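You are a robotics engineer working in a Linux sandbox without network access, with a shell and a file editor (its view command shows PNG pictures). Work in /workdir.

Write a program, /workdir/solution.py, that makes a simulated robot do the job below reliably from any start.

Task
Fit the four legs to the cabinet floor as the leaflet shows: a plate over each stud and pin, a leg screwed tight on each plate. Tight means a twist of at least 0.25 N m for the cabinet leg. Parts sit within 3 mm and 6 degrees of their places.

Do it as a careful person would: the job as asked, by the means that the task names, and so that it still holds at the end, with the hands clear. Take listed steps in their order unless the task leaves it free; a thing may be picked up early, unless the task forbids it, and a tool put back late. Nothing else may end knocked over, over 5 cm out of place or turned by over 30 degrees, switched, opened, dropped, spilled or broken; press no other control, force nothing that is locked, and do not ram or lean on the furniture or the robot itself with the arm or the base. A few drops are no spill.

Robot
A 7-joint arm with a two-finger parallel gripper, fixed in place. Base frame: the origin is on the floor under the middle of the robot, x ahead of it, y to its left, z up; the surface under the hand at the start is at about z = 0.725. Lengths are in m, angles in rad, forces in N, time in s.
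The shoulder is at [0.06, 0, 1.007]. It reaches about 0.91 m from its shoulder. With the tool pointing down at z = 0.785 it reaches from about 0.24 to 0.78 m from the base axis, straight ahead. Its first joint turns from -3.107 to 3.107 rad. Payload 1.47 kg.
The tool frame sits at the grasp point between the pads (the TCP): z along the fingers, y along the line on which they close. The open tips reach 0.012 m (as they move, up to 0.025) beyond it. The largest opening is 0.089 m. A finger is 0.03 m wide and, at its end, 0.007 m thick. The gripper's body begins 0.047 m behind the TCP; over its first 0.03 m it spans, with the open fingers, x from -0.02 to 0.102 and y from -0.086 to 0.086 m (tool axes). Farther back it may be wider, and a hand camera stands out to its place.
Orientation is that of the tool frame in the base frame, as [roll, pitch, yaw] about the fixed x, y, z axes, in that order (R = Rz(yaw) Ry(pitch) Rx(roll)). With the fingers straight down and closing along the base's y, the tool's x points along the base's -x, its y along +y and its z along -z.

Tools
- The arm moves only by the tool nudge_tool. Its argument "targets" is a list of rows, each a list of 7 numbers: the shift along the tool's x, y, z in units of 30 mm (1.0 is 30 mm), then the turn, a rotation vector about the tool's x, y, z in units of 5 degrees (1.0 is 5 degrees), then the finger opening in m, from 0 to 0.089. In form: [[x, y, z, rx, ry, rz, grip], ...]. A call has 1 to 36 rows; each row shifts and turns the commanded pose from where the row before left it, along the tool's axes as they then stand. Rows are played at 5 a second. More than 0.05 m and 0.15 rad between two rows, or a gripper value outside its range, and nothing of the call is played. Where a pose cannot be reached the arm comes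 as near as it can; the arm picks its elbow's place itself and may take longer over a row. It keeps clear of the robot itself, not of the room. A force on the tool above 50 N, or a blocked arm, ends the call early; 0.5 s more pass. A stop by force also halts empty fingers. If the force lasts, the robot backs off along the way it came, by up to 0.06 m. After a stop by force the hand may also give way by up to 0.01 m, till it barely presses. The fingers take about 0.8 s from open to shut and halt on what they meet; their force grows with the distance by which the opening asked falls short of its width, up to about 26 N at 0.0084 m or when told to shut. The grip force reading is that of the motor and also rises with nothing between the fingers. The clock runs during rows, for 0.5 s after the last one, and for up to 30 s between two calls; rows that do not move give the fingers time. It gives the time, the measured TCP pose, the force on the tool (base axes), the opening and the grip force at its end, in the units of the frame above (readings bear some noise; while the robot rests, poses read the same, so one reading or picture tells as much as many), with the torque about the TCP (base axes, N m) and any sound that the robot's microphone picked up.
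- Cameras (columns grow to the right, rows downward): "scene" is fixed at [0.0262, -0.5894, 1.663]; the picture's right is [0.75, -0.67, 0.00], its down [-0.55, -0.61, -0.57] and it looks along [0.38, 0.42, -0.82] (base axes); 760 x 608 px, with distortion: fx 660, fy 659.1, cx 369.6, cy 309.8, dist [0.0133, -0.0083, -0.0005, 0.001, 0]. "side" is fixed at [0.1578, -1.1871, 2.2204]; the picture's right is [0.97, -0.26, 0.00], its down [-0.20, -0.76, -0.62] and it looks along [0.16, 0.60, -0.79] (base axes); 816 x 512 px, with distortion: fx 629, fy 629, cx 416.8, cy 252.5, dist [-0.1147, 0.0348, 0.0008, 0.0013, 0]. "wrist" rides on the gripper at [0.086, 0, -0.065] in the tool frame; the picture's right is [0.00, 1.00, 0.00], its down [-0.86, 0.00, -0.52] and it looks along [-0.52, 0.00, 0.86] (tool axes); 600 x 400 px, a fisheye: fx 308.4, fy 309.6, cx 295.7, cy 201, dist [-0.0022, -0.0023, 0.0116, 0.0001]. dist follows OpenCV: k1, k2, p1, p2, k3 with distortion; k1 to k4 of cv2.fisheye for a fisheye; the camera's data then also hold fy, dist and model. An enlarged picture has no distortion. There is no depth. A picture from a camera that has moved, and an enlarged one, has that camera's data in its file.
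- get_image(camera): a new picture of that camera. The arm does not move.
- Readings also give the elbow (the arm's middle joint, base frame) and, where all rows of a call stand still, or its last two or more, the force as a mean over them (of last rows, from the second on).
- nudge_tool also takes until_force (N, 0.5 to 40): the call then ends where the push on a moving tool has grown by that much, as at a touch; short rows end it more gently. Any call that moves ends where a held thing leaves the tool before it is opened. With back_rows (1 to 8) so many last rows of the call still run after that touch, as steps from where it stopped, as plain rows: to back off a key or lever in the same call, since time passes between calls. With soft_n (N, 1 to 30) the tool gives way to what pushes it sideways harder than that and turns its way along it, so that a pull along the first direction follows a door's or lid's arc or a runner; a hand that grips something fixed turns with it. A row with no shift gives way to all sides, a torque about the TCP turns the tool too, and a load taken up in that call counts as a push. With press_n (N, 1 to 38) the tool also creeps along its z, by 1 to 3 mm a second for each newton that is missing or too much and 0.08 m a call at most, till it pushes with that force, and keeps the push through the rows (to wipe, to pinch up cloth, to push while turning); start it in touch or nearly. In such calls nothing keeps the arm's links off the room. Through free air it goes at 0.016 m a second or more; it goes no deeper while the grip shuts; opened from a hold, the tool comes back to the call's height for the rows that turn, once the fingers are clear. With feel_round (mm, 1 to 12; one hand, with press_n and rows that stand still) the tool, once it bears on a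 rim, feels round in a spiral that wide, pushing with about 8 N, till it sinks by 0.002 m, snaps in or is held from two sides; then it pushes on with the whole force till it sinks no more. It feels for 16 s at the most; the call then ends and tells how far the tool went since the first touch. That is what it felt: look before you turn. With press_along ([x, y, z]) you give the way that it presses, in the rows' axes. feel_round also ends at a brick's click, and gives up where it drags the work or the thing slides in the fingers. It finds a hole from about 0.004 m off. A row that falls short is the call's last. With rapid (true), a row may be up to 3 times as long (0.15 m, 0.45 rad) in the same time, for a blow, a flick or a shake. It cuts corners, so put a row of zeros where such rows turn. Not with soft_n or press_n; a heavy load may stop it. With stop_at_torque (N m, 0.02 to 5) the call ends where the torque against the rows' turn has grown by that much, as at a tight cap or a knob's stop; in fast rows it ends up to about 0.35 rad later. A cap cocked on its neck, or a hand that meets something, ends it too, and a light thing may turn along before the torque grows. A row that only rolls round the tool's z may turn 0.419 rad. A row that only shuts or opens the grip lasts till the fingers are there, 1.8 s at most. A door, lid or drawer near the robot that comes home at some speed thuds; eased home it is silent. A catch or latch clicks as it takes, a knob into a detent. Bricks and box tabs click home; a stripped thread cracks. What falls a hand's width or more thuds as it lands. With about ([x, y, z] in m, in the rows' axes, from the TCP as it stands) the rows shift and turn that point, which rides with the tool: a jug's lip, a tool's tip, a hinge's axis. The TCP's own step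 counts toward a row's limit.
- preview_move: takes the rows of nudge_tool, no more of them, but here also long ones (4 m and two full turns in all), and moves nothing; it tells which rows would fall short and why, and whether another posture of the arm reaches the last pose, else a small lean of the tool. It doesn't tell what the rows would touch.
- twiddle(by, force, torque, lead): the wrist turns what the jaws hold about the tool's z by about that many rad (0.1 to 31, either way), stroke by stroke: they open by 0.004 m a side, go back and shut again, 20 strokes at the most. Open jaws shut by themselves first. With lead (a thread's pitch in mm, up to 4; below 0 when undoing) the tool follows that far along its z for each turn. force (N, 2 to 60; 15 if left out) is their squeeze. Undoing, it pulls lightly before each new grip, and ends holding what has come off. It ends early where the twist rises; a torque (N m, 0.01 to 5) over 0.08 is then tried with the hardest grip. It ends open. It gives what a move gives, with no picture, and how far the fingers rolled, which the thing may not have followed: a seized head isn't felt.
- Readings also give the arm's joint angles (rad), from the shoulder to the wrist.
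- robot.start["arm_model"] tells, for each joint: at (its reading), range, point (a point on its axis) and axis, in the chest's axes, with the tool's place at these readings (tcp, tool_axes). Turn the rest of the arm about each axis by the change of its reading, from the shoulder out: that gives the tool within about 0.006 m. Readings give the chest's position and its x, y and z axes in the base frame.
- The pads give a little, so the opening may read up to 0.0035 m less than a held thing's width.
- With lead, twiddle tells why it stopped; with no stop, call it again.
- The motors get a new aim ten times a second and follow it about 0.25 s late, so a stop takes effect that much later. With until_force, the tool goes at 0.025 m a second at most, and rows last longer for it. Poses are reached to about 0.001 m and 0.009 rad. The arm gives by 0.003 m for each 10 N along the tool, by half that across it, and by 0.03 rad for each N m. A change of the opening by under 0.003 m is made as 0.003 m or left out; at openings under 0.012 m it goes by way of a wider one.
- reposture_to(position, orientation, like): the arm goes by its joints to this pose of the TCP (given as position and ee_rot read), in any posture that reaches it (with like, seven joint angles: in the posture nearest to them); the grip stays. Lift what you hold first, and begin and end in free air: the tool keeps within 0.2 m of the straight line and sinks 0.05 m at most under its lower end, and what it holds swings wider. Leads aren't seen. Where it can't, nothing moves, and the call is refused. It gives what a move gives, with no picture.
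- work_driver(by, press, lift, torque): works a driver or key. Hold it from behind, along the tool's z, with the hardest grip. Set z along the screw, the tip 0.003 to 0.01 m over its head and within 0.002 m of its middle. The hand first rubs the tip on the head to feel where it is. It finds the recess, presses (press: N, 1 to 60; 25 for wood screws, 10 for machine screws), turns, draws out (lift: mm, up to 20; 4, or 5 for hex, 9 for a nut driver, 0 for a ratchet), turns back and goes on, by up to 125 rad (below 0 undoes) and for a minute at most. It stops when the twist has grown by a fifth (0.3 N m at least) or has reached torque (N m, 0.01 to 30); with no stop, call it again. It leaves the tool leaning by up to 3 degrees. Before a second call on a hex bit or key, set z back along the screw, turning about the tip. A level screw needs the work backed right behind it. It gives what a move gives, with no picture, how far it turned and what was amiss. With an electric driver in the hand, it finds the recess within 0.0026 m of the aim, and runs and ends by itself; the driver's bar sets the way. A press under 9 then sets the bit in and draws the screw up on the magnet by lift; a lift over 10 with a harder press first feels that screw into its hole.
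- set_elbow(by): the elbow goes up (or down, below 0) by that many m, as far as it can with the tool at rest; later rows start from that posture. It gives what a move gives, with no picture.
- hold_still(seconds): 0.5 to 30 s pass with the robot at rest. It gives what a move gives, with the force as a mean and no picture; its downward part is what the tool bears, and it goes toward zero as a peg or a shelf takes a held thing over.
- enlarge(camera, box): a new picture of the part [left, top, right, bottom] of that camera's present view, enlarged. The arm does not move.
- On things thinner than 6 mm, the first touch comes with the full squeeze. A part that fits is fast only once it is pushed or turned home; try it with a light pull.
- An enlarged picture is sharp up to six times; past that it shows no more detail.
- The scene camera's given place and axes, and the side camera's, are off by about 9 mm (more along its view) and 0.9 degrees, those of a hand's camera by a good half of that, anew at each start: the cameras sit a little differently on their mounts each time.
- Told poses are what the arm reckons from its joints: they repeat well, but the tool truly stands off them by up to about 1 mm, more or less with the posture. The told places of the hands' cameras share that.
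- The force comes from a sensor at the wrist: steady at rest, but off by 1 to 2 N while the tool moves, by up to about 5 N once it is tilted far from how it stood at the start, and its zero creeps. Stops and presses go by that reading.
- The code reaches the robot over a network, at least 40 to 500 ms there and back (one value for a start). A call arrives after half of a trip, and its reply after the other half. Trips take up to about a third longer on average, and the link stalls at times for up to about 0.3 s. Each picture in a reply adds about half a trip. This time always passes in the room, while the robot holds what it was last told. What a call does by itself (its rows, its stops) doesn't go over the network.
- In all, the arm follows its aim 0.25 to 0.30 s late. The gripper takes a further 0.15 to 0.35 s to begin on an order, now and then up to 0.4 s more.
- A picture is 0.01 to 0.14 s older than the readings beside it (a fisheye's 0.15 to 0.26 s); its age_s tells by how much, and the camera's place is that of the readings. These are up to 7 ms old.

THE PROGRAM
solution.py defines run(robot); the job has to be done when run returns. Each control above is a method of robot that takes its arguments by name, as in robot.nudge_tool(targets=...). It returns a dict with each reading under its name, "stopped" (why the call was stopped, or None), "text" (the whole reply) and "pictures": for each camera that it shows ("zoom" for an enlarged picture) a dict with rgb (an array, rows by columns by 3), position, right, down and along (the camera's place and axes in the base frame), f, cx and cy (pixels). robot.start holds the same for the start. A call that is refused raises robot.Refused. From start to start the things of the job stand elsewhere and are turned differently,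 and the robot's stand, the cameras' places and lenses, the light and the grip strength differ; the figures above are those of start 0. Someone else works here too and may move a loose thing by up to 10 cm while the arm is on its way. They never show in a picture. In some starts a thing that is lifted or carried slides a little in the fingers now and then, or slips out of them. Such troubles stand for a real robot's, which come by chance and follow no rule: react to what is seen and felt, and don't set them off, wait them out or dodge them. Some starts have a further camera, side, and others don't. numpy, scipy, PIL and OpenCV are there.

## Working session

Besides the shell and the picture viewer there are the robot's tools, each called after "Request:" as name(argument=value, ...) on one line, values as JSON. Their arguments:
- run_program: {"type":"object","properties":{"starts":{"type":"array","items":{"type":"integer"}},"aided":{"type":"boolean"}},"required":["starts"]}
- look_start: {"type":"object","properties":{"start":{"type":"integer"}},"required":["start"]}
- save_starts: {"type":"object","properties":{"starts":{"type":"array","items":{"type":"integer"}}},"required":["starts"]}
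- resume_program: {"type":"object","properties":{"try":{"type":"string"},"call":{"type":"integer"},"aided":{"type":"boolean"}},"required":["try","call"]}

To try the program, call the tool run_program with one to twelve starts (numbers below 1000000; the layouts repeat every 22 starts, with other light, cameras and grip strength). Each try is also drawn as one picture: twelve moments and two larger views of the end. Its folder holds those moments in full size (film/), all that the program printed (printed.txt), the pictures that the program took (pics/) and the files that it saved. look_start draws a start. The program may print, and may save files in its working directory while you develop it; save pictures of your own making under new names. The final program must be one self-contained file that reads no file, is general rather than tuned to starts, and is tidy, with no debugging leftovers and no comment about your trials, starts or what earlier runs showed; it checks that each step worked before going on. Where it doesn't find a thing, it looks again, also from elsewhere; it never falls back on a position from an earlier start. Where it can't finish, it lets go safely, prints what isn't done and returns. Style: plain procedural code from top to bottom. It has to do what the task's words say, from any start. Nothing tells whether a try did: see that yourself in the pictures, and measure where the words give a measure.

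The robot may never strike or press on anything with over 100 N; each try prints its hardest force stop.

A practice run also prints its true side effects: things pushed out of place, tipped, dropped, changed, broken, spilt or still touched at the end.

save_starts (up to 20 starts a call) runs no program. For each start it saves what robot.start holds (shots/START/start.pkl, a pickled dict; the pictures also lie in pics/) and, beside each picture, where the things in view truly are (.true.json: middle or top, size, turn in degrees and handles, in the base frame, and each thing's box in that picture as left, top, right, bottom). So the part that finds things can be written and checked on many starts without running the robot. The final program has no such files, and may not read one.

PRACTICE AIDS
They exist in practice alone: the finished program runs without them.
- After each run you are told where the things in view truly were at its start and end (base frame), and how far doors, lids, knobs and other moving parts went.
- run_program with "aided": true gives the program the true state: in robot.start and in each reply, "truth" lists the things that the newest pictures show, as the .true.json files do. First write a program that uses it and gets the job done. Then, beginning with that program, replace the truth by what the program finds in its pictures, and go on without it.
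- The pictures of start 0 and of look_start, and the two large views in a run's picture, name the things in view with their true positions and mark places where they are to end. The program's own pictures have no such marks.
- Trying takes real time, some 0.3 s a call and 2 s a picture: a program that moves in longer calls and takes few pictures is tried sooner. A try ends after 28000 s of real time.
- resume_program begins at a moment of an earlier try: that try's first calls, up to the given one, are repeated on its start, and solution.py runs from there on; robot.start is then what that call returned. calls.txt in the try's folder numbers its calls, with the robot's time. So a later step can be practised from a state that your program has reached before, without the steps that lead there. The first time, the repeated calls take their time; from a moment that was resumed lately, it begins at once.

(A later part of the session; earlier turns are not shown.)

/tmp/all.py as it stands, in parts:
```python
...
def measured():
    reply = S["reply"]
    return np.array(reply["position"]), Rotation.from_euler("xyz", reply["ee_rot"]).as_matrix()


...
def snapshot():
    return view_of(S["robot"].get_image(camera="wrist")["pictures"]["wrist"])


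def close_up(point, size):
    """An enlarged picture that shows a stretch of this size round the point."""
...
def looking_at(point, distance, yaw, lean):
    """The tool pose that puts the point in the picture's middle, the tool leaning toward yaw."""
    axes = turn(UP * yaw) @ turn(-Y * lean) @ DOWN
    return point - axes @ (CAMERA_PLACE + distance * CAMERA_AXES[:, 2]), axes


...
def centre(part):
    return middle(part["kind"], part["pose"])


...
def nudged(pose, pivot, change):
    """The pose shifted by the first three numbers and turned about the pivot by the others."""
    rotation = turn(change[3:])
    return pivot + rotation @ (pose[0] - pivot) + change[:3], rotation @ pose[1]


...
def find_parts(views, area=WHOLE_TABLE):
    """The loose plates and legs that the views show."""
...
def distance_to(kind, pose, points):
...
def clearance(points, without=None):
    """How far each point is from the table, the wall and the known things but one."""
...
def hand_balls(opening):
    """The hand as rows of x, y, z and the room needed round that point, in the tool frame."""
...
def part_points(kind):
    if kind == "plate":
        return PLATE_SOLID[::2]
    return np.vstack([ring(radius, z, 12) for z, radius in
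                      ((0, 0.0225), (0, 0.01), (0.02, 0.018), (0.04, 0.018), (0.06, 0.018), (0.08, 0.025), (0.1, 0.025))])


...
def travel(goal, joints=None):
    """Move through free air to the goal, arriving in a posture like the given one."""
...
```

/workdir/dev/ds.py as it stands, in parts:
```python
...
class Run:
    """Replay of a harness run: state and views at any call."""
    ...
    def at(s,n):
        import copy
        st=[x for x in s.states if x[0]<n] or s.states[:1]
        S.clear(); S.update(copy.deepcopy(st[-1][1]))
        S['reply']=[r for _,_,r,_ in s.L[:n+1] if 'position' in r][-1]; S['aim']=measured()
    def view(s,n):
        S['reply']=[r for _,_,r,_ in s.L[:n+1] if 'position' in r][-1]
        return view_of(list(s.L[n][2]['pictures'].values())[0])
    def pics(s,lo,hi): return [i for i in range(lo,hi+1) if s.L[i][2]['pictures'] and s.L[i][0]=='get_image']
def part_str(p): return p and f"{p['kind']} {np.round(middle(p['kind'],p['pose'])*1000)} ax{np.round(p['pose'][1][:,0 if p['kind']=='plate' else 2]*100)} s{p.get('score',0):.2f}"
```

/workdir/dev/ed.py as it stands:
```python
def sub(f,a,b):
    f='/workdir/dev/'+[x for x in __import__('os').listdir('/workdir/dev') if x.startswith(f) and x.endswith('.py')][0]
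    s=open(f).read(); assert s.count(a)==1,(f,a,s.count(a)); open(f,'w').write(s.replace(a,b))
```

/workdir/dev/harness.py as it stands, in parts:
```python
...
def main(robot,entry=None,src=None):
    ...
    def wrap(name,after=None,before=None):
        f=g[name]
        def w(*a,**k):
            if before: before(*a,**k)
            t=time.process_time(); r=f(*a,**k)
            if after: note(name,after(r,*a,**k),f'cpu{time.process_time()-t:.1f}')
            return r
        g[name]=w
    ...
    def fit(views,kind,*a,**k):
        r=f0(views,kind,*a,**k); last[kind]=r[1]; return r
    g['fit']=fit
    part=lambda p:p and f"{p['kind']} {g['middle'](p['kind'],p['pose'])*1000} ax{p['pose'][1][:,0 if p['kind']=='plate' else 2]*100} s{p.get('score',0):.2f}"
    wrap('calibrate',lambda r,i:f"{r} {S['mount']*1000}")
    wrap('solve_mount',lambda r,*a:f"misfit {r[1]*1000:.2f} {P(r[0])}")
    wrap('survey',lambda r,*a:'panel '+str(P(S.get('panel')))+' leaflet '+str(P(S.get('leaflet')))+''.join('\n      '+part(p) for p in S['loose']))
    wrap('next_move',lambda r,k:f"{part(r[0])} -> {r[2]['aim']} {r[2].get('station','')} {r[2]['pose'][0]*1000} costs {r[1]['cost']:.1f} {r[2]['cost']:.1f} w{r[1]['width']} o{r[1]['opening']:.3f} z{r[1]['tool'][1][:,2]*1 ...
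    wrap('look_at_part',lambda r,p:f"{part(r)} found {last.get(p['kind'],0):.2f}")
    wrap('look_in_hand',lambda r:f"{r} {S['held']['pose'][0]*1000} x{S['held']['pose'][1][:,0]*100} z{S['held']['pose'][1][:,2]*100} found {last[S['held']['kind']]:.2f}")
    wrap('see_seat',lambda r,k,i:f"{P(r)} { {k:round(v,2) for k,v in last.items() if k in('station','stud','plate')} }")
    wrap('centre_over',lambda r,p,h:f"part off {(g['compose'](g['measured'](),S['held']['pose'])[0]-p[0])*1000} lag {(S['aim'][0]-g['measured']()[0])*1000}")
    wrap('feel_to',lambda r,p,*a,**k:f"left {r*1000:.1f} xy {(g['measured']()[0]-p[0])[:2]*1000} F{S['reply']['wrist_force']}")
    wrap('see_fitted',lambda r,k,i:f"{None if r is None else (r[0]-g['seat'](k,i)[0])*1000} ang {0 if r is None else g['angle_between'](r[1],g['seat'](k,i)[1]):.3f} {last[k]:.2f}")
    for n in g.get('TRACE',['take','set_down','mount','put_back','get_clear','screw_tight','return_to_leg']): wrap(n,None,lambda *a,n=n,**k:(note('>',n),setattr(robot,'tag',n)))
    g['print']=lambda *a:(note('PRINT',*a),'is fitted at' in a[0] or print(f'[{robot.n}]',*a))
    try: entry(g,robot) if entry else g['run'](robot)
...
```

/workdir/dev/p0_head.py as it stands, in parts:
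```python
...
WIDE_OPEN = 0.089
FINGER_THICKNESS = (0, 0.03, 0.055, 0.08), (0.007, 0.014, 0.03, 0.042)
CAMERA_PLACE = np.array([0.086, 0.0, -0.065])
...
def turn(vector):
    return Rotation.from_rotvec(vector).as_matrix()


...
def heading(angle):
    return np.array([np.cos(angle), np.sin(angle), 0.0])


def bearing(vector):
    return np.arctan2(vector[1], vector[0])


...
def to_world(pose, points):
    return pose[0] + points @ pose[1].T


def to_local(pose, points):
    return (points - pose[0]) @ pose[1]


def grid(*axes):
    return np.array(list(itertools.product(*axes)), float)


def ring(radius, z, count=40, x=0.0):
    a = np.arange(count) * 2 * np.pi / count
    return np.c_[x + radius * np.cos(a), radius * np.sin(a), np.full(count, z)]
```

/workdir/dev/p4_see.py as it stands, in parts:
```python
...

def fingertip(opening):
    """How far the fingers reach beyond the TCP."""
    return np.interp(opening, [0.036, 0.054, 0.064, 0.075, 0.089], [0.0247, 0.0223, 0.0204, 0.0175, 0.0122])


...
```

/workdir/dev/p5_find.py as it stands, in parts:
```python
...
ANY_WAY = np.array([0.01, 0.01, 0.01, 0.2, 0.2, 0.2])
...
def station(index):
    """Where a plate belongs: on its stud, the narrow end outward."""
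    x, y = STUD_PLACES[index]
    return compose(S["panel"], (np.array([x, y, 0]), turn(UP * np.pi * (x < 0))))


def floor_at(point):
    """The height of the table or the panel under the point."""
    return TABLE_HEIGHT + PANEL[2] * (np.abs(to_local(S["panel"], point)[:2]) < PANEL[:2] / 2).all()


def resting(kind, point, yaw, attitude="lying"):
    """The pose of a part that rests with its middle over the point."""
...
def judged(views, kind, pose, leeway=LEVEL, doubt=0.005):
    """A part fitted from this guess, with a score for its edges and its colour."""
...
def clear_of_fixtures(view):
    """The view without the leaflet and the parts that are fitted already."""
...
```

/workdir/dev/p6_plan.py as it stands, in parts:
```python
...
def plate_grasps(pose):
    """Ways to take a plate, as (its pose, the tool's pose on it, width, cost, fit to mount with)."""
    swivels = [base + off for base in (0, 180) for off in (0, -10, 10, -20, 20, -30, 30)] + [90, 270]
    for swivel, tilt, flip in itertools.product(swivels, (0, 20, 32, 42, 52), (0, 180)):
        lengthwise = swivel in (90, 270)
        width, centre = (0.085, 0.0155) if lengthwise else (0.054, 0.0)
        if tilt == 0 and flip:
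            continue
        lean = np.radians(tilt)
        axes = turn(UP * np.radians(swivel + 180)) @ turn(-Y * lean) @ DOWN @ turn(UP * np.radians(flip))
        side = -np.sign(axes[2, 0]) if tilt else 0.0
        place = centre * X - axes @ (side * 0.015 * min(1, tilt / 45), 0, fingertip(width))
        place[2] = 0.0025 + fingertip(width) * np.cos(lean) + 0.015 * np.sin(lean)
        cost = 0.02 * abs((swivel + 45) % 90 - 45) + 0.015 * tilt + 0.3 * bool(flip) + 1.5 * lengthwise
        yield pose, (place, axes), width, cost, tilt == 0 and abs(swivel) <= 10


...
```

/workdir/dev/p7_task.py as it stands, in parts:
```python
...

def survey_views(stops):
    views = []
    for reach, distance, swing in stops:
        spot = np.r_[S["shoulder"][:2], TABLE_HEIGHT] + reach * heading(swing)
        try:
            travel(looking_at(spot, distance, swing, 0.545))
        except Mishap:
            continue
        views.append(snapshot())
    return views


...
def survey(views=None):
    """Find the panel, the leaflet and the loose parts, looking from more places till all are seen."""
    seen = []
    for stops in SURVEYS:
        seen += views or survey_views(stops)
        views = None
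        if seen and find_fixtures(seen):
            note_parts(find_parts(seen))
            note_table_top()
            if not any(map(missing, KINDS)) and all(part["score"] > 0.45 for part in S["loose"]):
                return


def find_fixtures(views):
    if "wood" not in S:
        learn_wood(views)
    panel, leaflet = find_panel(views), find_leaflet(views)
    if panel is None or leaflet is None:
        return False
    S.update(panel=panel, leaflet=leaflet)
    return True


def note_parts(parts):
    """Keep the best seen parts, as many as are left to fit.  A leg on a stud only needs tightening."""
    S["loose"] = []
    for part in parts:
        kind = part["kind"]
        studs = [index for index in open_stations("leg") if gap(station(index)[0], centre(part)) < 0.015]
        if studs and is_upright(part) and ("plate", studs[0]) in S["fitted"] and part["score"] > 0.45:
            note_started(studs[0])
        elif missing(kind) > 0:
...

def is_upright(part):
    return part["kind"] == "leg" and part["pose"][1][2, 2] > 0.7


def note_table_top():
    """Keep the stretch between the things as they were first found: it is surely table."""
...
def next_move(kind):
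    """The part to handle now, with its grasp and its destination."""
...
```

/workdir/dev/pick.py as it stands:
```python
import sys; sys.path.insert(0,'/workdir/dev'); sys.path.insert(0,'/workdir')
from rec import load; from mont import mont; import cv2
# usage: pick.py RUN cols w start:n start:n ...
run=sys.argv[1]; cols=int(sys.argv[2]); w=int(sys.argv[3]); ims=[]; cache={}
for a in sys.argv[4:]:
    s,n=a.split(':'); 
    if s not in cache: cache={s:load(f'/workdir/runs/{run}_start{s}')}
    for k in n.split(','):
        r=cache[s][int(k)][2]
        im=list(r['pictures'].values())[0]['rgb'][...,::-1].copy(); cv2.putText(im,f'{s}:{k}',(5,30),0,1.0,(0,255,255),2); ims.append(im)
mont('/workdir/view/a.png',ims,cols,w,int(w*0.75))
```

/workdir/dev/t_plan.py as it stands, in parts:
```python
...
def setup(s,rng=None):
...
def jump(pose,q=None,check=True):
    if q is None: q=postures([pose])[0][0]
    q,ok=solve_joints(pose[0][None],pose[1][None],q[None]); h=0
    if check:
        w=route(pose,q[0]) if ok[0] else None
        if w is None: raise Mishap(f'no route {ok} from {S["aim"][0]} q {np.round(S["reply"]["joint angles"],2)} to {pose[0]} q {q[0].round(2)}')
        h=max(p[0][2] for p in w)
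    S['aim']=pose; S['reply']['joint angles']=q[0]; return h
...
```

View /workdir/view/a.png

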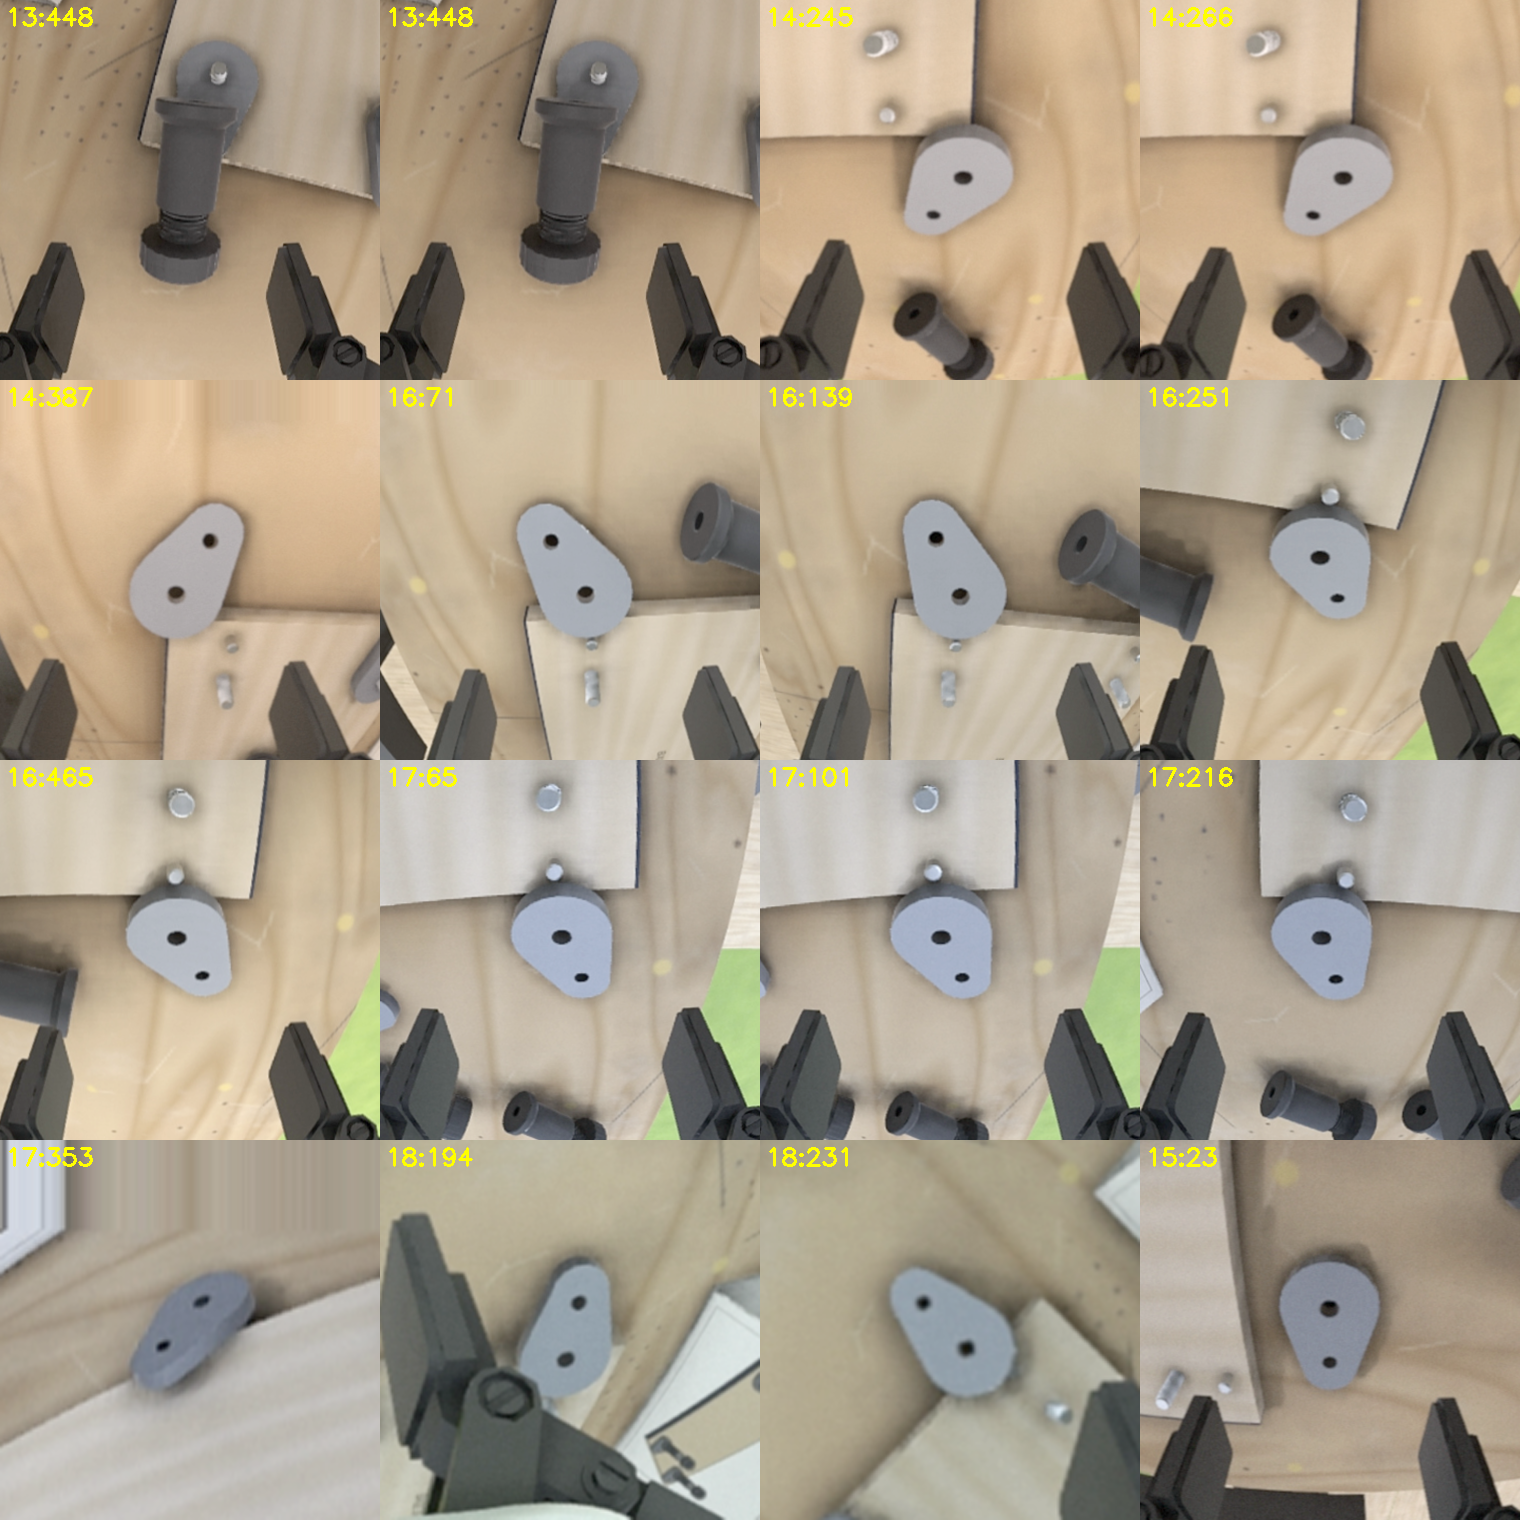

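```bash
cd /workdir; sed -n '/calibrate/,/\[4[0-9] .*PRINT/p' runs/011_start15/notes.txt | grep -v -E "^      leg|get_image|set_elb" | cut -c1-230 | head -60; python dev/stats.py 011
```

```text
[21 61s] calibrate True [ 4.1 -4.3  8.9 -4.5  0.6 -1.1] cpu2.3
[21 72s] survey panel [473.2 206.4 743. ] rv[ 0.  -0.  91.7] leaflet [680.  172.5 725. ] rv[0.  0.  3.4]
      plate [436.6 -83.4 731. ] ax[-100.    -2.4    0. ] s0.78
      plate [613.  593.3 731. ] ax[-80.4  59.4  -0. ] s0.76
      plate [313.9 527.5 731. ] ax[ 39.1 -92.   -0. ] s0.73
      plate [ 688.9 -216.5  731. ] ax[49.8 86.7 -0. ] s0.69
[21 73s] next_move plate [436.6 -83.4 731. ] ax[-100.    -2.4    0. ] s0.78 -> station 3 [406.9  14.4 743. ] costs 0.5 0.6 w0.054 o0.068 z[  -0.    0. -100.] cpu0.3
[21 73s] > take
  #22 nudge_t target=22 t=62.6 p=[0.4515, -0.0835, 0.8403] F=[0.1, -0.2, -0.2] o=0.068 q=[-0.1, -0.0, -0.1, 2.5, -0.0, 0.7, -0.2]   (8s)
[23 82s] look_at_part plate [436.4 -83.9 731. ] ax[-100.    -1.8   -0. ] s0.75 found 0.82 cpu0.1
  #24 nudge_t target=2 t=64.6 p=[0.452, -0.0836, 0.8097] F=[0.0, -0.2, -0.5] o=0.068 q=[-0.1, 0.1, -0.1, 2.5, 0.0, 0.6, -0.2]   (1s)
  #25 nudge_t target=10,until_=7 t=67.5 p=[0.452, -0.0835, 0.7617] F=[0.3, -0.5, 0.1] o=0.068 q=[-0.1, 0.2, -0.1, 2.5, 0.0, 0.4, -0.2]   (2s)
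[25 85s] feel_to left -0.1 xy [0.1 0.1] F[0.3, -0.5, 0.1] cpu0.0
  #26 nudge_t target=4,until_=7 t=69.3 p=[0.452, -0.0836, 0.7547] F=[-0.6, -0.1, 1.5] o=0.068 q=[-0.1, 0.2, -0.1, 2.5, 0.0, 0.4, -0.3] stopped in row 4: the force on the tool changed by as much as was asked; the commanded pos  (1s
[26 87s] feel_to left 4.9 xy [ 0.1 -0. ] F[-0.6, -0.1, 1.5] cpu0.0
[26 87s] PRINT Trouble: the fingers met something.
[26 87s] > get_clear
  #27 nudge_t target=6 t=71.4 p=[0.4512, -0.083, 0.9051] F=[-0.2, 0.0, -0.3] o=0.068 q=[-0.1, -0.2, -0.1, 2.4, -0.0, 0.9, -0.2]   (2s)
  #28 nudge_t target=2 t=73.3 p=[0.4515, -0.0831, 0.905] F=[0.0, -0.2, -0.1] o=0.0888 q=[-0.1, -0.2, -0.1, 2.4, -0.0, 0.9, -0.2]   (1s)
  #29 nudge_t target=16 t=77.4 p=[0.3943, 0.3452, 1.095] F=[0.2, -0.1, 0.4] o=0.0888 q=[0.4, -0.4, 0.4, 2.3, 0.2, 0.7, -0.2]   (3s)
  #31 nudge_t target=9 t=80.6 p=[0.5237, 0.1275, 1.0943] F=[0.1, -0.6, 0.1] o=0.0888 q=[0.1, -0.4, 0.1, 2.3, 0.1, 0.7, -0.1]   (2s)
  #33 nudge_t target=9 t=83.9 p=[0.5232, -0.1282, 1.0948] F=[-0.2, -0.1, -0.2] o=0.0888 q=[-0.2, -0.4, -0.1, 2.3, -0.0, 0.7, 0.0]   (2s)
  #35 nudge_t target=9 t=87.2 p=[0.3936, -0.3445, 1.0952] F=[0.1, -0.1, -0.3] o=0.0888 q=[-0.5, -0.4, -0.3, 2.3, -0.2, 0.7, 0.1]   (2s)
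[36 112s] survey panel [473.4 206.5 743. ] rv[ 0.  -0.  91.7] leaflet [680. 170. 725.] rv[0.  0.  3.4]
      plate [437.1 -83.6 731. ] ax[-100.    -2.8    0. ] s0.79
      plate [612.8 593.3 731. ] ax[-80.4  59.5  -0. ] s0.74
      plate [313.9 527.7 731. ] ax[ 39.3 -92.    0. ] s0.70
      plate [ 689.2 -217.3  731. ] ax[50.4 86.4 -0. ] s0.66
[36 112s] next_move plate [437.1 -83.6 731. ] ax[-100.    -2.8    0. ] s0.79 -> station 3 [406.9  14.5 743. ] costs 0.4 0.8 w0.054 o0.068 z[  -0.    0. -100.] cpu0.3
[36 112s] > take
  #37 nudge_t target=13 t=99.0 p=[0.453, -0.0831, 0.8389] F=[-0.1, 0.0, -0.1] o=0.068 q=[-0.1, -0.0, -0.1, 2.5, -0.0, 0.7, -0.2]   (9s)
[38 122s] look_at_part plate [436.3 -84.  731. ] ax[-100.    -1.7   -0. ] s0.75 found 0.82 cpu0.1
  #39 nudge_t target=1 t=100.7 p=[0.4523, -0.085, 0.8098] F=[0.1, -0.5, 0.0] o=0.068 q=[-0.1, 0.1, -0.1, 2.5, 0.0, 0.6, -0.2]   (1s)
  #40 nudge_t target=10,until_=7 t=103.5 p=[0.4522, -0.0831, 0.7616] F=[0.1, -0.2, 0.0] o=0.068 q=[-0.1, 0.2, -0.1, 2.5, 0.0, 0.4, -0.2]   (2s)
[40 125s] feel_to left -0.2 xy [0.4 0.6] F[0.1, -0.2, 0.0] cpu0.0
  #41 nudge_t target=4,until_=7 t=105.4 p=[0.4519, -0.0833, 0.7549] F=[-0.2, 0.3, 0.8] o=0.068 q=[-0.1, 0.2, -0.1, 2.5, 0.0, 0.4, -0.3] stopped in row 4: the force on the tool changed by as much as was asked; the commanded pos  (1
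[41 126s] feel_to left 5.1 xy [0.1 0.4] F[-0.2, 0.3, 0.8] cpu0.0
[41 126s] PRINT Trouble: the fingers met something.
mounts 45 lowerings 29
fit_plate 20 min [-0.5  -1.   -2.    0.    0.62] mean [ 0.25 -0.05 -1.07  0.01  0.76] max [ 0.9   0.9  -0.4   0.02  0.79]
fit_leg 6 min [-1.8  -1.1  -1.7   0.    0.61] mean [-1.02  0.1  -1.3   0.    0.65] max [-0.3   1.   -0.7   0.    0.69]
hand_plate 37 min [0.21] mean [0.76] max [0.89]
hand_leg 22 min [0.61] mean [0.84] max [0.93]
centre 29 min [-0.5 -0.5] mean [0.07 0.04] max [0.4 0.5]
left_plate 23 min [ 2.6 -0.5 -0.7] mean [ 6.69  0.14 -0.06] max [29.5  0.7  0.8]
left_leg 6 min [ 9.7 -0.7 -0.1] mean [10.23 -0.27  0.03] max [10.6  0.2  0.2]
pull 6 min [-8.] mean [-8.] max [-8.]
look 76 min [0.46] mean [0.72] max [0.87]
cal 12 min [0.25] mean [0.42] max [0.59]
seatscore 29 min [0.5] mean [0.62] max [0.7]
```

```bash
cd /workdir; python - <<'E'
import sys; sys.path.insert(0,'/workdir/dev')
from ds import *
R=Run('011_start15')
for n in (25,26,27,40,41): r=R.L[n][2]; print(n,r['position'],r['ee_rot'],r['wrist_force'],r['wrist_torque'],r['opening'],r['stopped'])
R.at(26); S['reply']=R.L[26][2]; b=hand_balls(0.068); p=to_world(measured(),b[:,:3]); c=clearance(p,S['loose'][0])-b[:,3]; print(c.min(),b[c.argmin()])
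v=R.view(23); cv2.imwrite('/workdir/view/a.png',cv2.resize((255*(v['rgb'][...,::-1]/255)**0.7).astype(np.uint8),None,fx=2,fy=2,interpolation=cv2.INTER_CUBIC))
print([ (t['name'],t['centre'],t['yaw']) for t in R.L[23][2]['truth']])
E
sed -n '/\[41 .*PRINT/,/fitted/p' runs/011_start15/notes.txt | grep -E "next_move|feel_to|look_at" | cut -c1-200; grep -c "met something\." runs/*/notes.txt | grep -v ":0"; grep -c "fingers met something;" runs/*/notes.txt | grep -v ":0"
```

```text
25 [0.452, -0.0835, 0.7617] [-3.142, -0.002, 0.017] [0.3, -0.5, 0.1] [0.07, 0.05, 0.02] 0.068 None
26 [0.452, -0.0836, 0.7547] [-3.138, -0.002, 0.019] [-0.6, -0.1, 1.5] [0.14, 0.0, 0.04] 0.068 stopped in row 4: the force on the tool changed by as much as was asked; the commanded pose now lies on the row's line, as far along as the tool got
27 [0.4512, -0.083, 0.9051] [3.141, -0.003, 0.017] [-0.2, 0.0, -0.3] [0.01, -0.02, 0.0] 0.068 None
40 [0.4522, -0.0831, 0.7616] [-3.141, 0.0, 0.012] [0.1, -0.2, 0.0] [0.02, 0.03, 0.0] 0.068 None
41 [0.4519, -0.0833, 0.7549] [-3.14, 0.0, 0.023] [-0.2, 0.3, 0.8] [0.07, 0.02, 0.03] 0.068 stopped in row 4: the force on the tool changed by as much as was asked; the commanded pose now lies on the row's line, as far along as the tool got
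0.004070485960310169 [-0.015  -0.0429  0.0113  0.0021]
[('cabinet floor panel', [0.471, 0.205, 0.747], -88.0), ('leg plate', [0.612, 0.591, 0.731], 144.0), ('leg plate', [0.313, 0.526, 0.731], -67.0), ('leg plate', [0.435, -0.084, 0.731], -179.0), ('leg plate', [0.687, -0.217, 0.731], 60.0), ('cabinet leg', [0.483, 0.688, 0.749], -165.0), ('cabinet leg', [0.51, -0.219, 0.749], 56.0), ('cabinet leg', [0.606, -0.109, 0.749], -10.0), ('cabinet leg', [0.48, 0.535, 0.749], 20.0), ('leaflet', [0.774, 0.172, 0.858], -86.0)]
[51 154s] next_move plate [437.4 -83.4 731. ] ax[-100.    -2.4    0. ] s0.78 -> station 3 [407.   14.3 743. ] costs 0.6 0.8 w0.054 o0.068 z[  -0.    0. -100.] cpu0.2
[53 166s] look_at_part plate [436.5 -83.6 731. ] ax[-100.    -1.7   -0. ] s0.73 found 0.79 cpu0.1
[55 170s] feel_to left -0.6 xy [-0.  -0.3] F[0.2, -0.2, 0.0] cpu0.0
[56 173s] feel_to left -0.1 xy [ 0.2 -0.4] F[0.0, -0.2, 0.0] cpu0.0
[65 212s] feel_to left 3.2 xy [-0.1 -0.1] F[-0.1, -0.3, 0.3] cpu0.0
runs/011_start15/notes.txt:2
```

View /workdir/view/a.png

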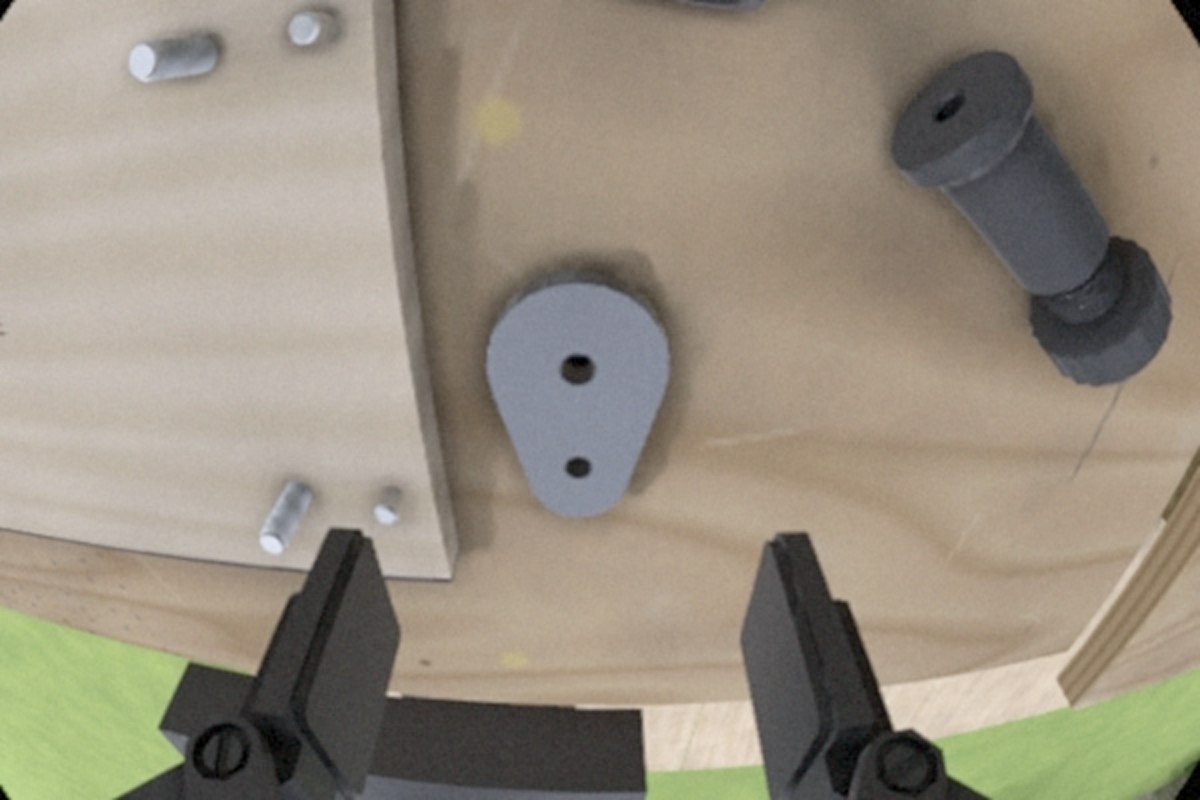

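```bash
cd /workdir; cat > dev/t_tilt.py <<'E'
from ds import *
import re
def tilted(truth): return [t for t in truth if t['name'] in('leg plate','cabinet leg') and (t['tilt'] if t['name']=='leg plate' else min(abs(t['tilt']-90),t['tilt']))>4]
def surveys(R):
    out=[]
    for m in re.finditer(r'^\[(\d+) \d+s\] survey',R.notes,re.M):
        n=int(m.group(1)); prev=[int(x) for x in re.findall(r'^\[(\d+) \d+s\] (?:> get_clear|PRINT|> set_down|feel_to)',R.notes[:m.start()],re.M)]
        if prev: out.append((prev[-1]+1,n))
    return out
if __name__=='__main__':
  cases=[]
  for s in sys.argv[1:]:
    R=Run(s); done=set()
    for lo,hi in surveys(R):
        P=R.pics(lo,hi)[:4]; R.at(hi+1)
        T={tuple(t['centre']):t for i in P for t in tilted(R.L[i][2].get('truth',[]))}
        for c,t in T.items():
            if c in done: continue
            done.add(c); V=[R.view(i) for i in P]; parts=find_parts(V)
            near=[p for p in parts if gap(centre(p),c)<0.05]
            nxt=[i for i in R.pics(hi+1,min(hi+8,len(R.L)-1)) if gap(R.view(i)['eye'][0],c)<0.15][:1]
            print(s[-7:],hi,t['name'],c,t['yaw'],t['tilt'],'->',[part_str(p) for p in near],nxt)
E
cd dev; export OMP_NUM_THREADS=1 OPENBLAS_NUM_THREADS=1; python t_tilt.py 011_start13 011_start14 011_start15 011_start16 011_start17 011_start18
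```

```text
start13 88 leg plate (0.588, -0.178, 0.741) -103.0 14 -> ['plate [ 590. -180.  731.] ax[-26. -97.  -0.] s0.61'] [90]
start13 210 leg plate (0.407, 0.355, 0.741) 108.0 14 -> ['plate [410. 355. 731.] ax[-29.  96.  -0.] s0.63'] [213]
start13 445 cabinet leg (0.553, 0.356, 0.766) -161.0 111 -> ['leg [560. 358. 749.] ax[-29.  96.   4.] s0.50'] [448]
start14 130 leg plate (0.582, 0.297, 0.739) 144.0 20 -> ['plate [582. 298. 731.] ax[-81.  59.  -0.] s0.50'] []
start14 242 leg plate (0.405, 0.317, 0.741) 53.0 15 -> ['plate [401. 319. 731.] ax[59. 81. -0.] s0.74'] [245]
start14 468 leg plate (0.433, 0.302, 0.747) 88.0 23 -> ['plate [432. 302. 731.] ax[  4. 100.  -0.] s0.49'] []
start15 303 cabinet leg (0.64, 0.052, 0.754) -87.0 81 -> ['leg [641.  53. 749.] ax[100.   0.   4.] s0.57'] []
start16 69 leg plate (0.397, 0.183, 0.741) 121.0 15 -> ['plate [398. 186. 731.] ax[-46.  89.  -0.] s0.55'] [71]
start16 231 leg plate (0.631, 0.201, 0.731) 47.0 180 -> ['plate [633. 203. 731.] ax[68. 73.  0.] s0.55'] [233]
start16 262 leg plate (0.552, 0.116, 0.749) 90.0 180 -> [] []
start17 62 leg plate (0.452, 0.296, 0.74) 111.0 13 -> ['plate [451. 298. 731.] ax[-36.  93.  -0.] s0.60'] [65]
start17 98 leg plate (0.607, 0.302, 0.741) 111.0 14 -> ['plate [610. 304. 731.] ax[-41.  91.  -0.] s0.54'] []
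start17 194 leg plate (0.682, -0.048, 0.744) 136.0 21 -> ['plate [684. -46. 731.] ax[-64.  77.  -0.] s0.40'] []
start18 66 leg plate (0.59, 0.39, 0.746) 91.0 21 -> ['plate [595. 390. 731.] ax[-18.  98.  -0.] s0.41'] []
start18 169 leg plate (0.578, 0.392, 0.745) 86.0 23 -> ['plate [583. 394. 731.] ax[ -9. 100.  -0.] s0.46'] [171]
```

```bash
cd /workdir; grep -E "look_in_hand|see_fitted|look_at_part" runs/011_start16/notes.txt | sed -n 1,22p | cut -c1-120 | tail -12; python dev/pick.py 011 3 520 16:233,238,247
```

```text
[139 413s] look_at_part None found 0.38 cpu0.1
[152 450s] look_at_part None found 0.31 cpu0.1
[165 496s] look_at_part None found 0.43 cpu0.1
[177 551s] look_at_part plate [752.6 221.4 731. ] ax[ 69.7 -71.8   0. ] s0.86 found 0.90 cpu0.1
[184 576s] look_in_hand True [-8.5  0.6 27.9] x[92.5 17.9 33.6] z[ 34.5  -2.5 -93.8] found 0.78 cpu0.1
[192 611s] look_at_part plate [663.8 197.7 731. ] ax[   0.6 -100.    -0. ] s0.79 found 0.85 cpu0.1
[233 731s] look_at_part plate [632.2 199.  731. ] ax[69.1 72.3 -0. ] s0.75 found 0.83 cpu0.1
[242 746s] look_in_hand True [-0.9  0.6 25.4] x[-100.     1.3    0.3] z[  -0.3    0.5 -100. ] found 0.76 cpu0.1
[249 766s] see_fitted [ 0.5  0.3 -0.8] ang 0.018 0.77 cpu0.1
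[251 770s] look_at_part None found 0.25 cpu0.1
[265 817s] look_at_part None found 0.49 cpu0.1
[277 855s] look_at_part None found 0.33 cpu0.1Traceback (most recent call last):
  File "/workdir/dev/pick.py", line 10, in <module>
    im=list(r['pictures'].values())[0]['rgb'][...,::-1].copy(); cv2.putText(im,f'{s}:{k}',(5,30),0,1.0,(0,255,255),2); ims.append(im)
       ~~~~~~~~~~~~~~~~~~~~~~~~~~~~^^^
IndexError: list index out of range
```

```bash
cd /workdir; python dev/pick.py 011 3 560 16:242,249,184; ls view; ls runs/00[2-5]*/pics | head -20
```

```text
a.png
b.png
scene_0.png
scene_12.png
scene_18.png
scene_6.png
000_scene.json
000_scene.png
000_side.json
000_side.png
000_wrist.json
000_wrist.png
009_wrist.json
009_wrist.png
015_zoom.json
015_zoom.png
020_zoom.json
020_zoom.png
025_wrist.json
025_wrist.png
028_wrist.json
028_wrist.png
033_wrist.json
033_wrist.png
037_wrist.json
037_wrist.png
```

View /workdir/view/a.png

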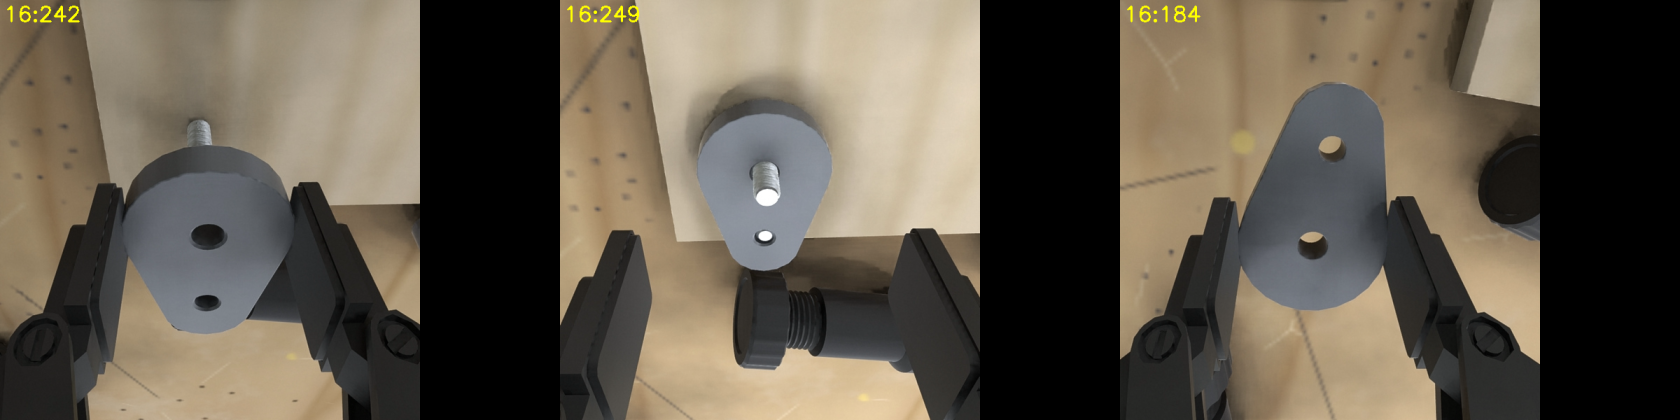

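```bash
cd /workdir/dev; python - <<'E'
from ed import sub
sub('p0',"FINGER_THICKNESS = (0, 0.03, 0.055, 0.08), (0.007, 0.014, 0.03, 0.042)","FINGER_THICKNESS = (0, 0.007, 0.03, 0.055, 0.08), (0.007, 0.014, 0.016, 0.03, 0.042)")
sub('p6','''    for swivel, tilt, flip in itertools.product(swivels, (0, 20, 32, 42, 52), (0, 180)):
''','''    for swivel, tilt, flip, shallow in itertools.product(swivels, (0, 20, 32, 42, 52), (0, 180), (0, 0.004)):
''')
sub('p6','''        if tilt == 0 and flip:
''','''        if (flip if tilt == 0 else shallow):
''')
sub('p6','''place[2] = 0.0025 + fingertip''','''place[2] = 0.0025 + shallow + fingertip''')
sub('p6','''+ 0.3 * bool(flip) + 1.5 * lengthwise
''','''+ 0.3 * bool(flip) + 1.5 * lengthwise + 400 * shallow
''')
sub('p7','''            if not any(map(missing, KINDS)) and all(part["score"] > 0.45 for part in S["loose"]):
                return
''','''            if not any(map(missing, KINDS)) and all(part["score"] > 0.45 for part in S["loose"]):
                break
    for part in S["loose"]:
        if may_lean(part) or part["score"] < 0.45 or S["failures"] > 3:
            look_closer(part)


def may_lean(part):
    """Whether the part is so near to something else that it may be propped up on it."""
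    return clearance(to_world(part["pose"], part_points(part["kind"])) + 0.008 * UP, part).min() < 0.005


def look_closer(part):
    """Take two close-ups of a part and find how it lies, level or not."""
    kind, spot, views = part["kind"], centre(part), []
    for distance, yaw, lean in ((0.24, 0, 0.3), (0.24, 0, 0.85), (0.3, 0.8, 0.9), (0.3, -0.8, 0.9), (0.3, 0, 0.545)):
        if len(views) < 2 and try_travel(looking_at(spot, distance, bearing(spot - S["shoulder"]) + yaw, lean)):
            views.append(clear_of_fixtures(close_up(spot, 0.2)))
    seen = fit_any_way(views, part)
    if len(views) == 2 and seen["score"] > 0.4:
        part.update(seen)
''')
sub('p7','''        try:
            travel(looking_at(spot, distance, swing, 0.545))
        except Mishap:
            continue
        views.append(snapshot())
''','''        if try_travel(looking_at(spot, distance, swing, 0.545)):
            views.append(snapshot())
''')
sub('p7','''def survey_views(stops):''','''def try_travel(goal):
    try:
        travel(goal)
    except Mishap:
        return False
    return True


def survey_views(stops):''')
s=open('p5_find.py').read()
s+='''

def fit_any_way(views, part):
    """The part fitted from many leaning guesses; level again if that is how it comes out."""
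    kind, spot, axis = part["kind"], centre(part), 0 if part["kind"] == "plate" else 2
    yaw = bearing(part["pose"][1][:, axis])
    leans = [0 * X, 0.3 * Y, -0.3 * Y] + [0.3 * X, -0.3 * X] * (kind == "plate")
    guesses = [nudged(resting(kind, spot, yaw + half_turn), spot, np.r_[UP * lift, turn(UP * yaw) @ lean])
               for half_turn in (0, np.pi) for lean in leans for lift in (-0.002, 0.013)]
    best = max((judged(views, kind, pose, ANY_WAY, 0.008) for pose in guesses + [part["pose"]]),
               key=lambda seen: seen["score"])
    level = resting(kind, centre(best), bearing(best["pose"][1][:, axis]), "upright" if is_upright(best) else "lying")
    if np.linalg.norm(level[0] - best["pose"][0]) < 0.003 and level[1][:, 2] @ best["pose"][1][:, 2] > 0.997:
        return judged(views, kind, level, doubt=0.002)
    return best
'''
open('p5_find.py','w').write(s)
sub('p7','''def is_upright(part):
    return part["kind"] == "leg" and part["pose"][1][2, 2] > 0.7


''','')
sub('p4','''def fingertip(opening):''','''def is_upright(part):
    return part["kind"] == "leg" and part["pose"][1][2, 2] > 0.7


def fingertip(opening):''')
sub('harness','''    wrap('look_at_part',''','''    wrap('look_closer',lambda r,p:f"{part(p)} z{p['pose'][1][:,2]*100}")
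    wrap('look_at_part',''')
E
cat > t_lean.py <<'E'
"""how often is there a plan for a part that was dropped round the panel"""
from t_plan import *
from scipy.optimize import linprog
def ground(P):
    h=np.array([floor_at(p) for p in P])
    for i in range(4):
        L=to_local(station(i),P); fit_=('plate',i) in S['fitted']
        if fit_: h[distance_to('plate',station(i),np.c_[P[:,:2],np.full(len(P),0.749)])<0]=0.755
        else: h[np.hypot(L[:,0]-0.036,L[:,1])<0.004]=0.754
        h[np.hypot(L[:,0],L[:,1])<0.005]=0.855 if ('leg',i) in S['fitted'] else 0.77
        if ('leg',i) in S['fitted']: h[np.hypot(L[:,0],L[:,1])<0.024]=0.855
    return h
def settle(kind,c,yaw):
    if kind=='plate':
        g=grid(np.arange(-.027,.06,.003),np.arange(-.027,.028,.003),[0.001]); g=g[distance_to('plate',(np.zeros(3),np.eye(3)),g)<0]; g[:,2]=0
        pose=resting(kind,c,yaw); cm=np.array([0.011,0,0])
    else:
        g=np.vstack([ring(r,z,24) for z,r in [(0,.0225),(.006,.0225)]+[(z,.0175) for z in np.arange(.012,.06,.004)]+[(z,.025) for z in(.081,.09,.099)]]); pose=resting(kind,c,yaw); cm=np.array([0,0,0.054])
    P=to_world(pose,g); C=to_world(pose,cm); d=(P-C)@turn(UP*yaw)
    r=linprog([1,0,0],-np.c_[np.ones(len(d)),d[:,0],d[:,1]],-(ground(P)-P[:,2]),bounds=[(None,None),(-1,1),(-1,1) if kind=='plate' else (0,0)])
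    dz,a,b=r.x; w=turn(UP*yaw)@np.array([np.arcsin(b),-np.arcsin(a),0])
    return nudged(pose,C,np.r_[0,0,dz,w]),np.degrees(np.linalg.norm(w))
if __name__=='__main__':
  for seed in range(int(sys.argv[1]),int(sys.argv[2])):
    rng=np.random.default_rng(seed); setup(seed%20); kind=KINDS[seed//20%2]; n=rng.integers(4)
    jump(looking_at(np.array([0.06,0,0.725])+0.52*heading(-0.8),0.47,-0.8,0.545),check=False)
    order=rng.permutation(4); S['fitted']=[('plate',i) for i in (order[:n] if kind=='plate' else order)]+[('leg',i) for i in order[:n] if kind=='leg']
    mine=[p for p in S['loose'] if p['kind']==kind][n:]; part=mine[0]
    S['loose']=[p for p in S['loose'] if p['kind']=='leg' and kind=='plate']+[part]
    while True:
        l=np.r_[rng.uniform(-.3,.3),rng.uniform(-.17,.17),0]; c=to_world(S['panel'],l)
        if abs(l[0])<0.13 and abs(l[1])<0.08: continue
        part['pose'],t=settle(kind,c,rng.uniform(0,7))
        if t<32 and centre(part)[2]<0.80 and clearance(to_world(part['pose'],part_points(kind)),part).min()>-0.004: break
    t0=time.time()
    try: p,g,pl=next_move(kind); res=f"ok {'' if p is part else 'other'} {pl['aim']} {g['cost']:.1f}"
    except Mishap: res='FAIL'
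    print(seed,kind,(l[:2]*1000).round(),f"tilt {t:.0f} z {centre(part)[2]:.3f} x {centre(part)[0]:.2f}",res,f'{time.time()-t0:.0f}s',flush=True)
E
export OMP_NUM_THREADS=1 OPENBLAS_NUM_THREADS=1; (python t_lean.py 0 80 > /tmp/a.txt 2>&1 &  python t_lean.py 80 160 > /tmp/b.txt 2>&1; wait); cat /tmp/a.txt /tmp/b.txt | grep -E "FAIL|Error"; cat /tmp/a.txt /tmp/b.txt | wc -l; sort -k99 /tmp/a.txt | awk '{print $NF}' | sort -n | tail -2
```

```text
103 leg [216. 122.] tilt 19 z 0.765 x 0.64 FAIL 0s
160
2s
2s
```

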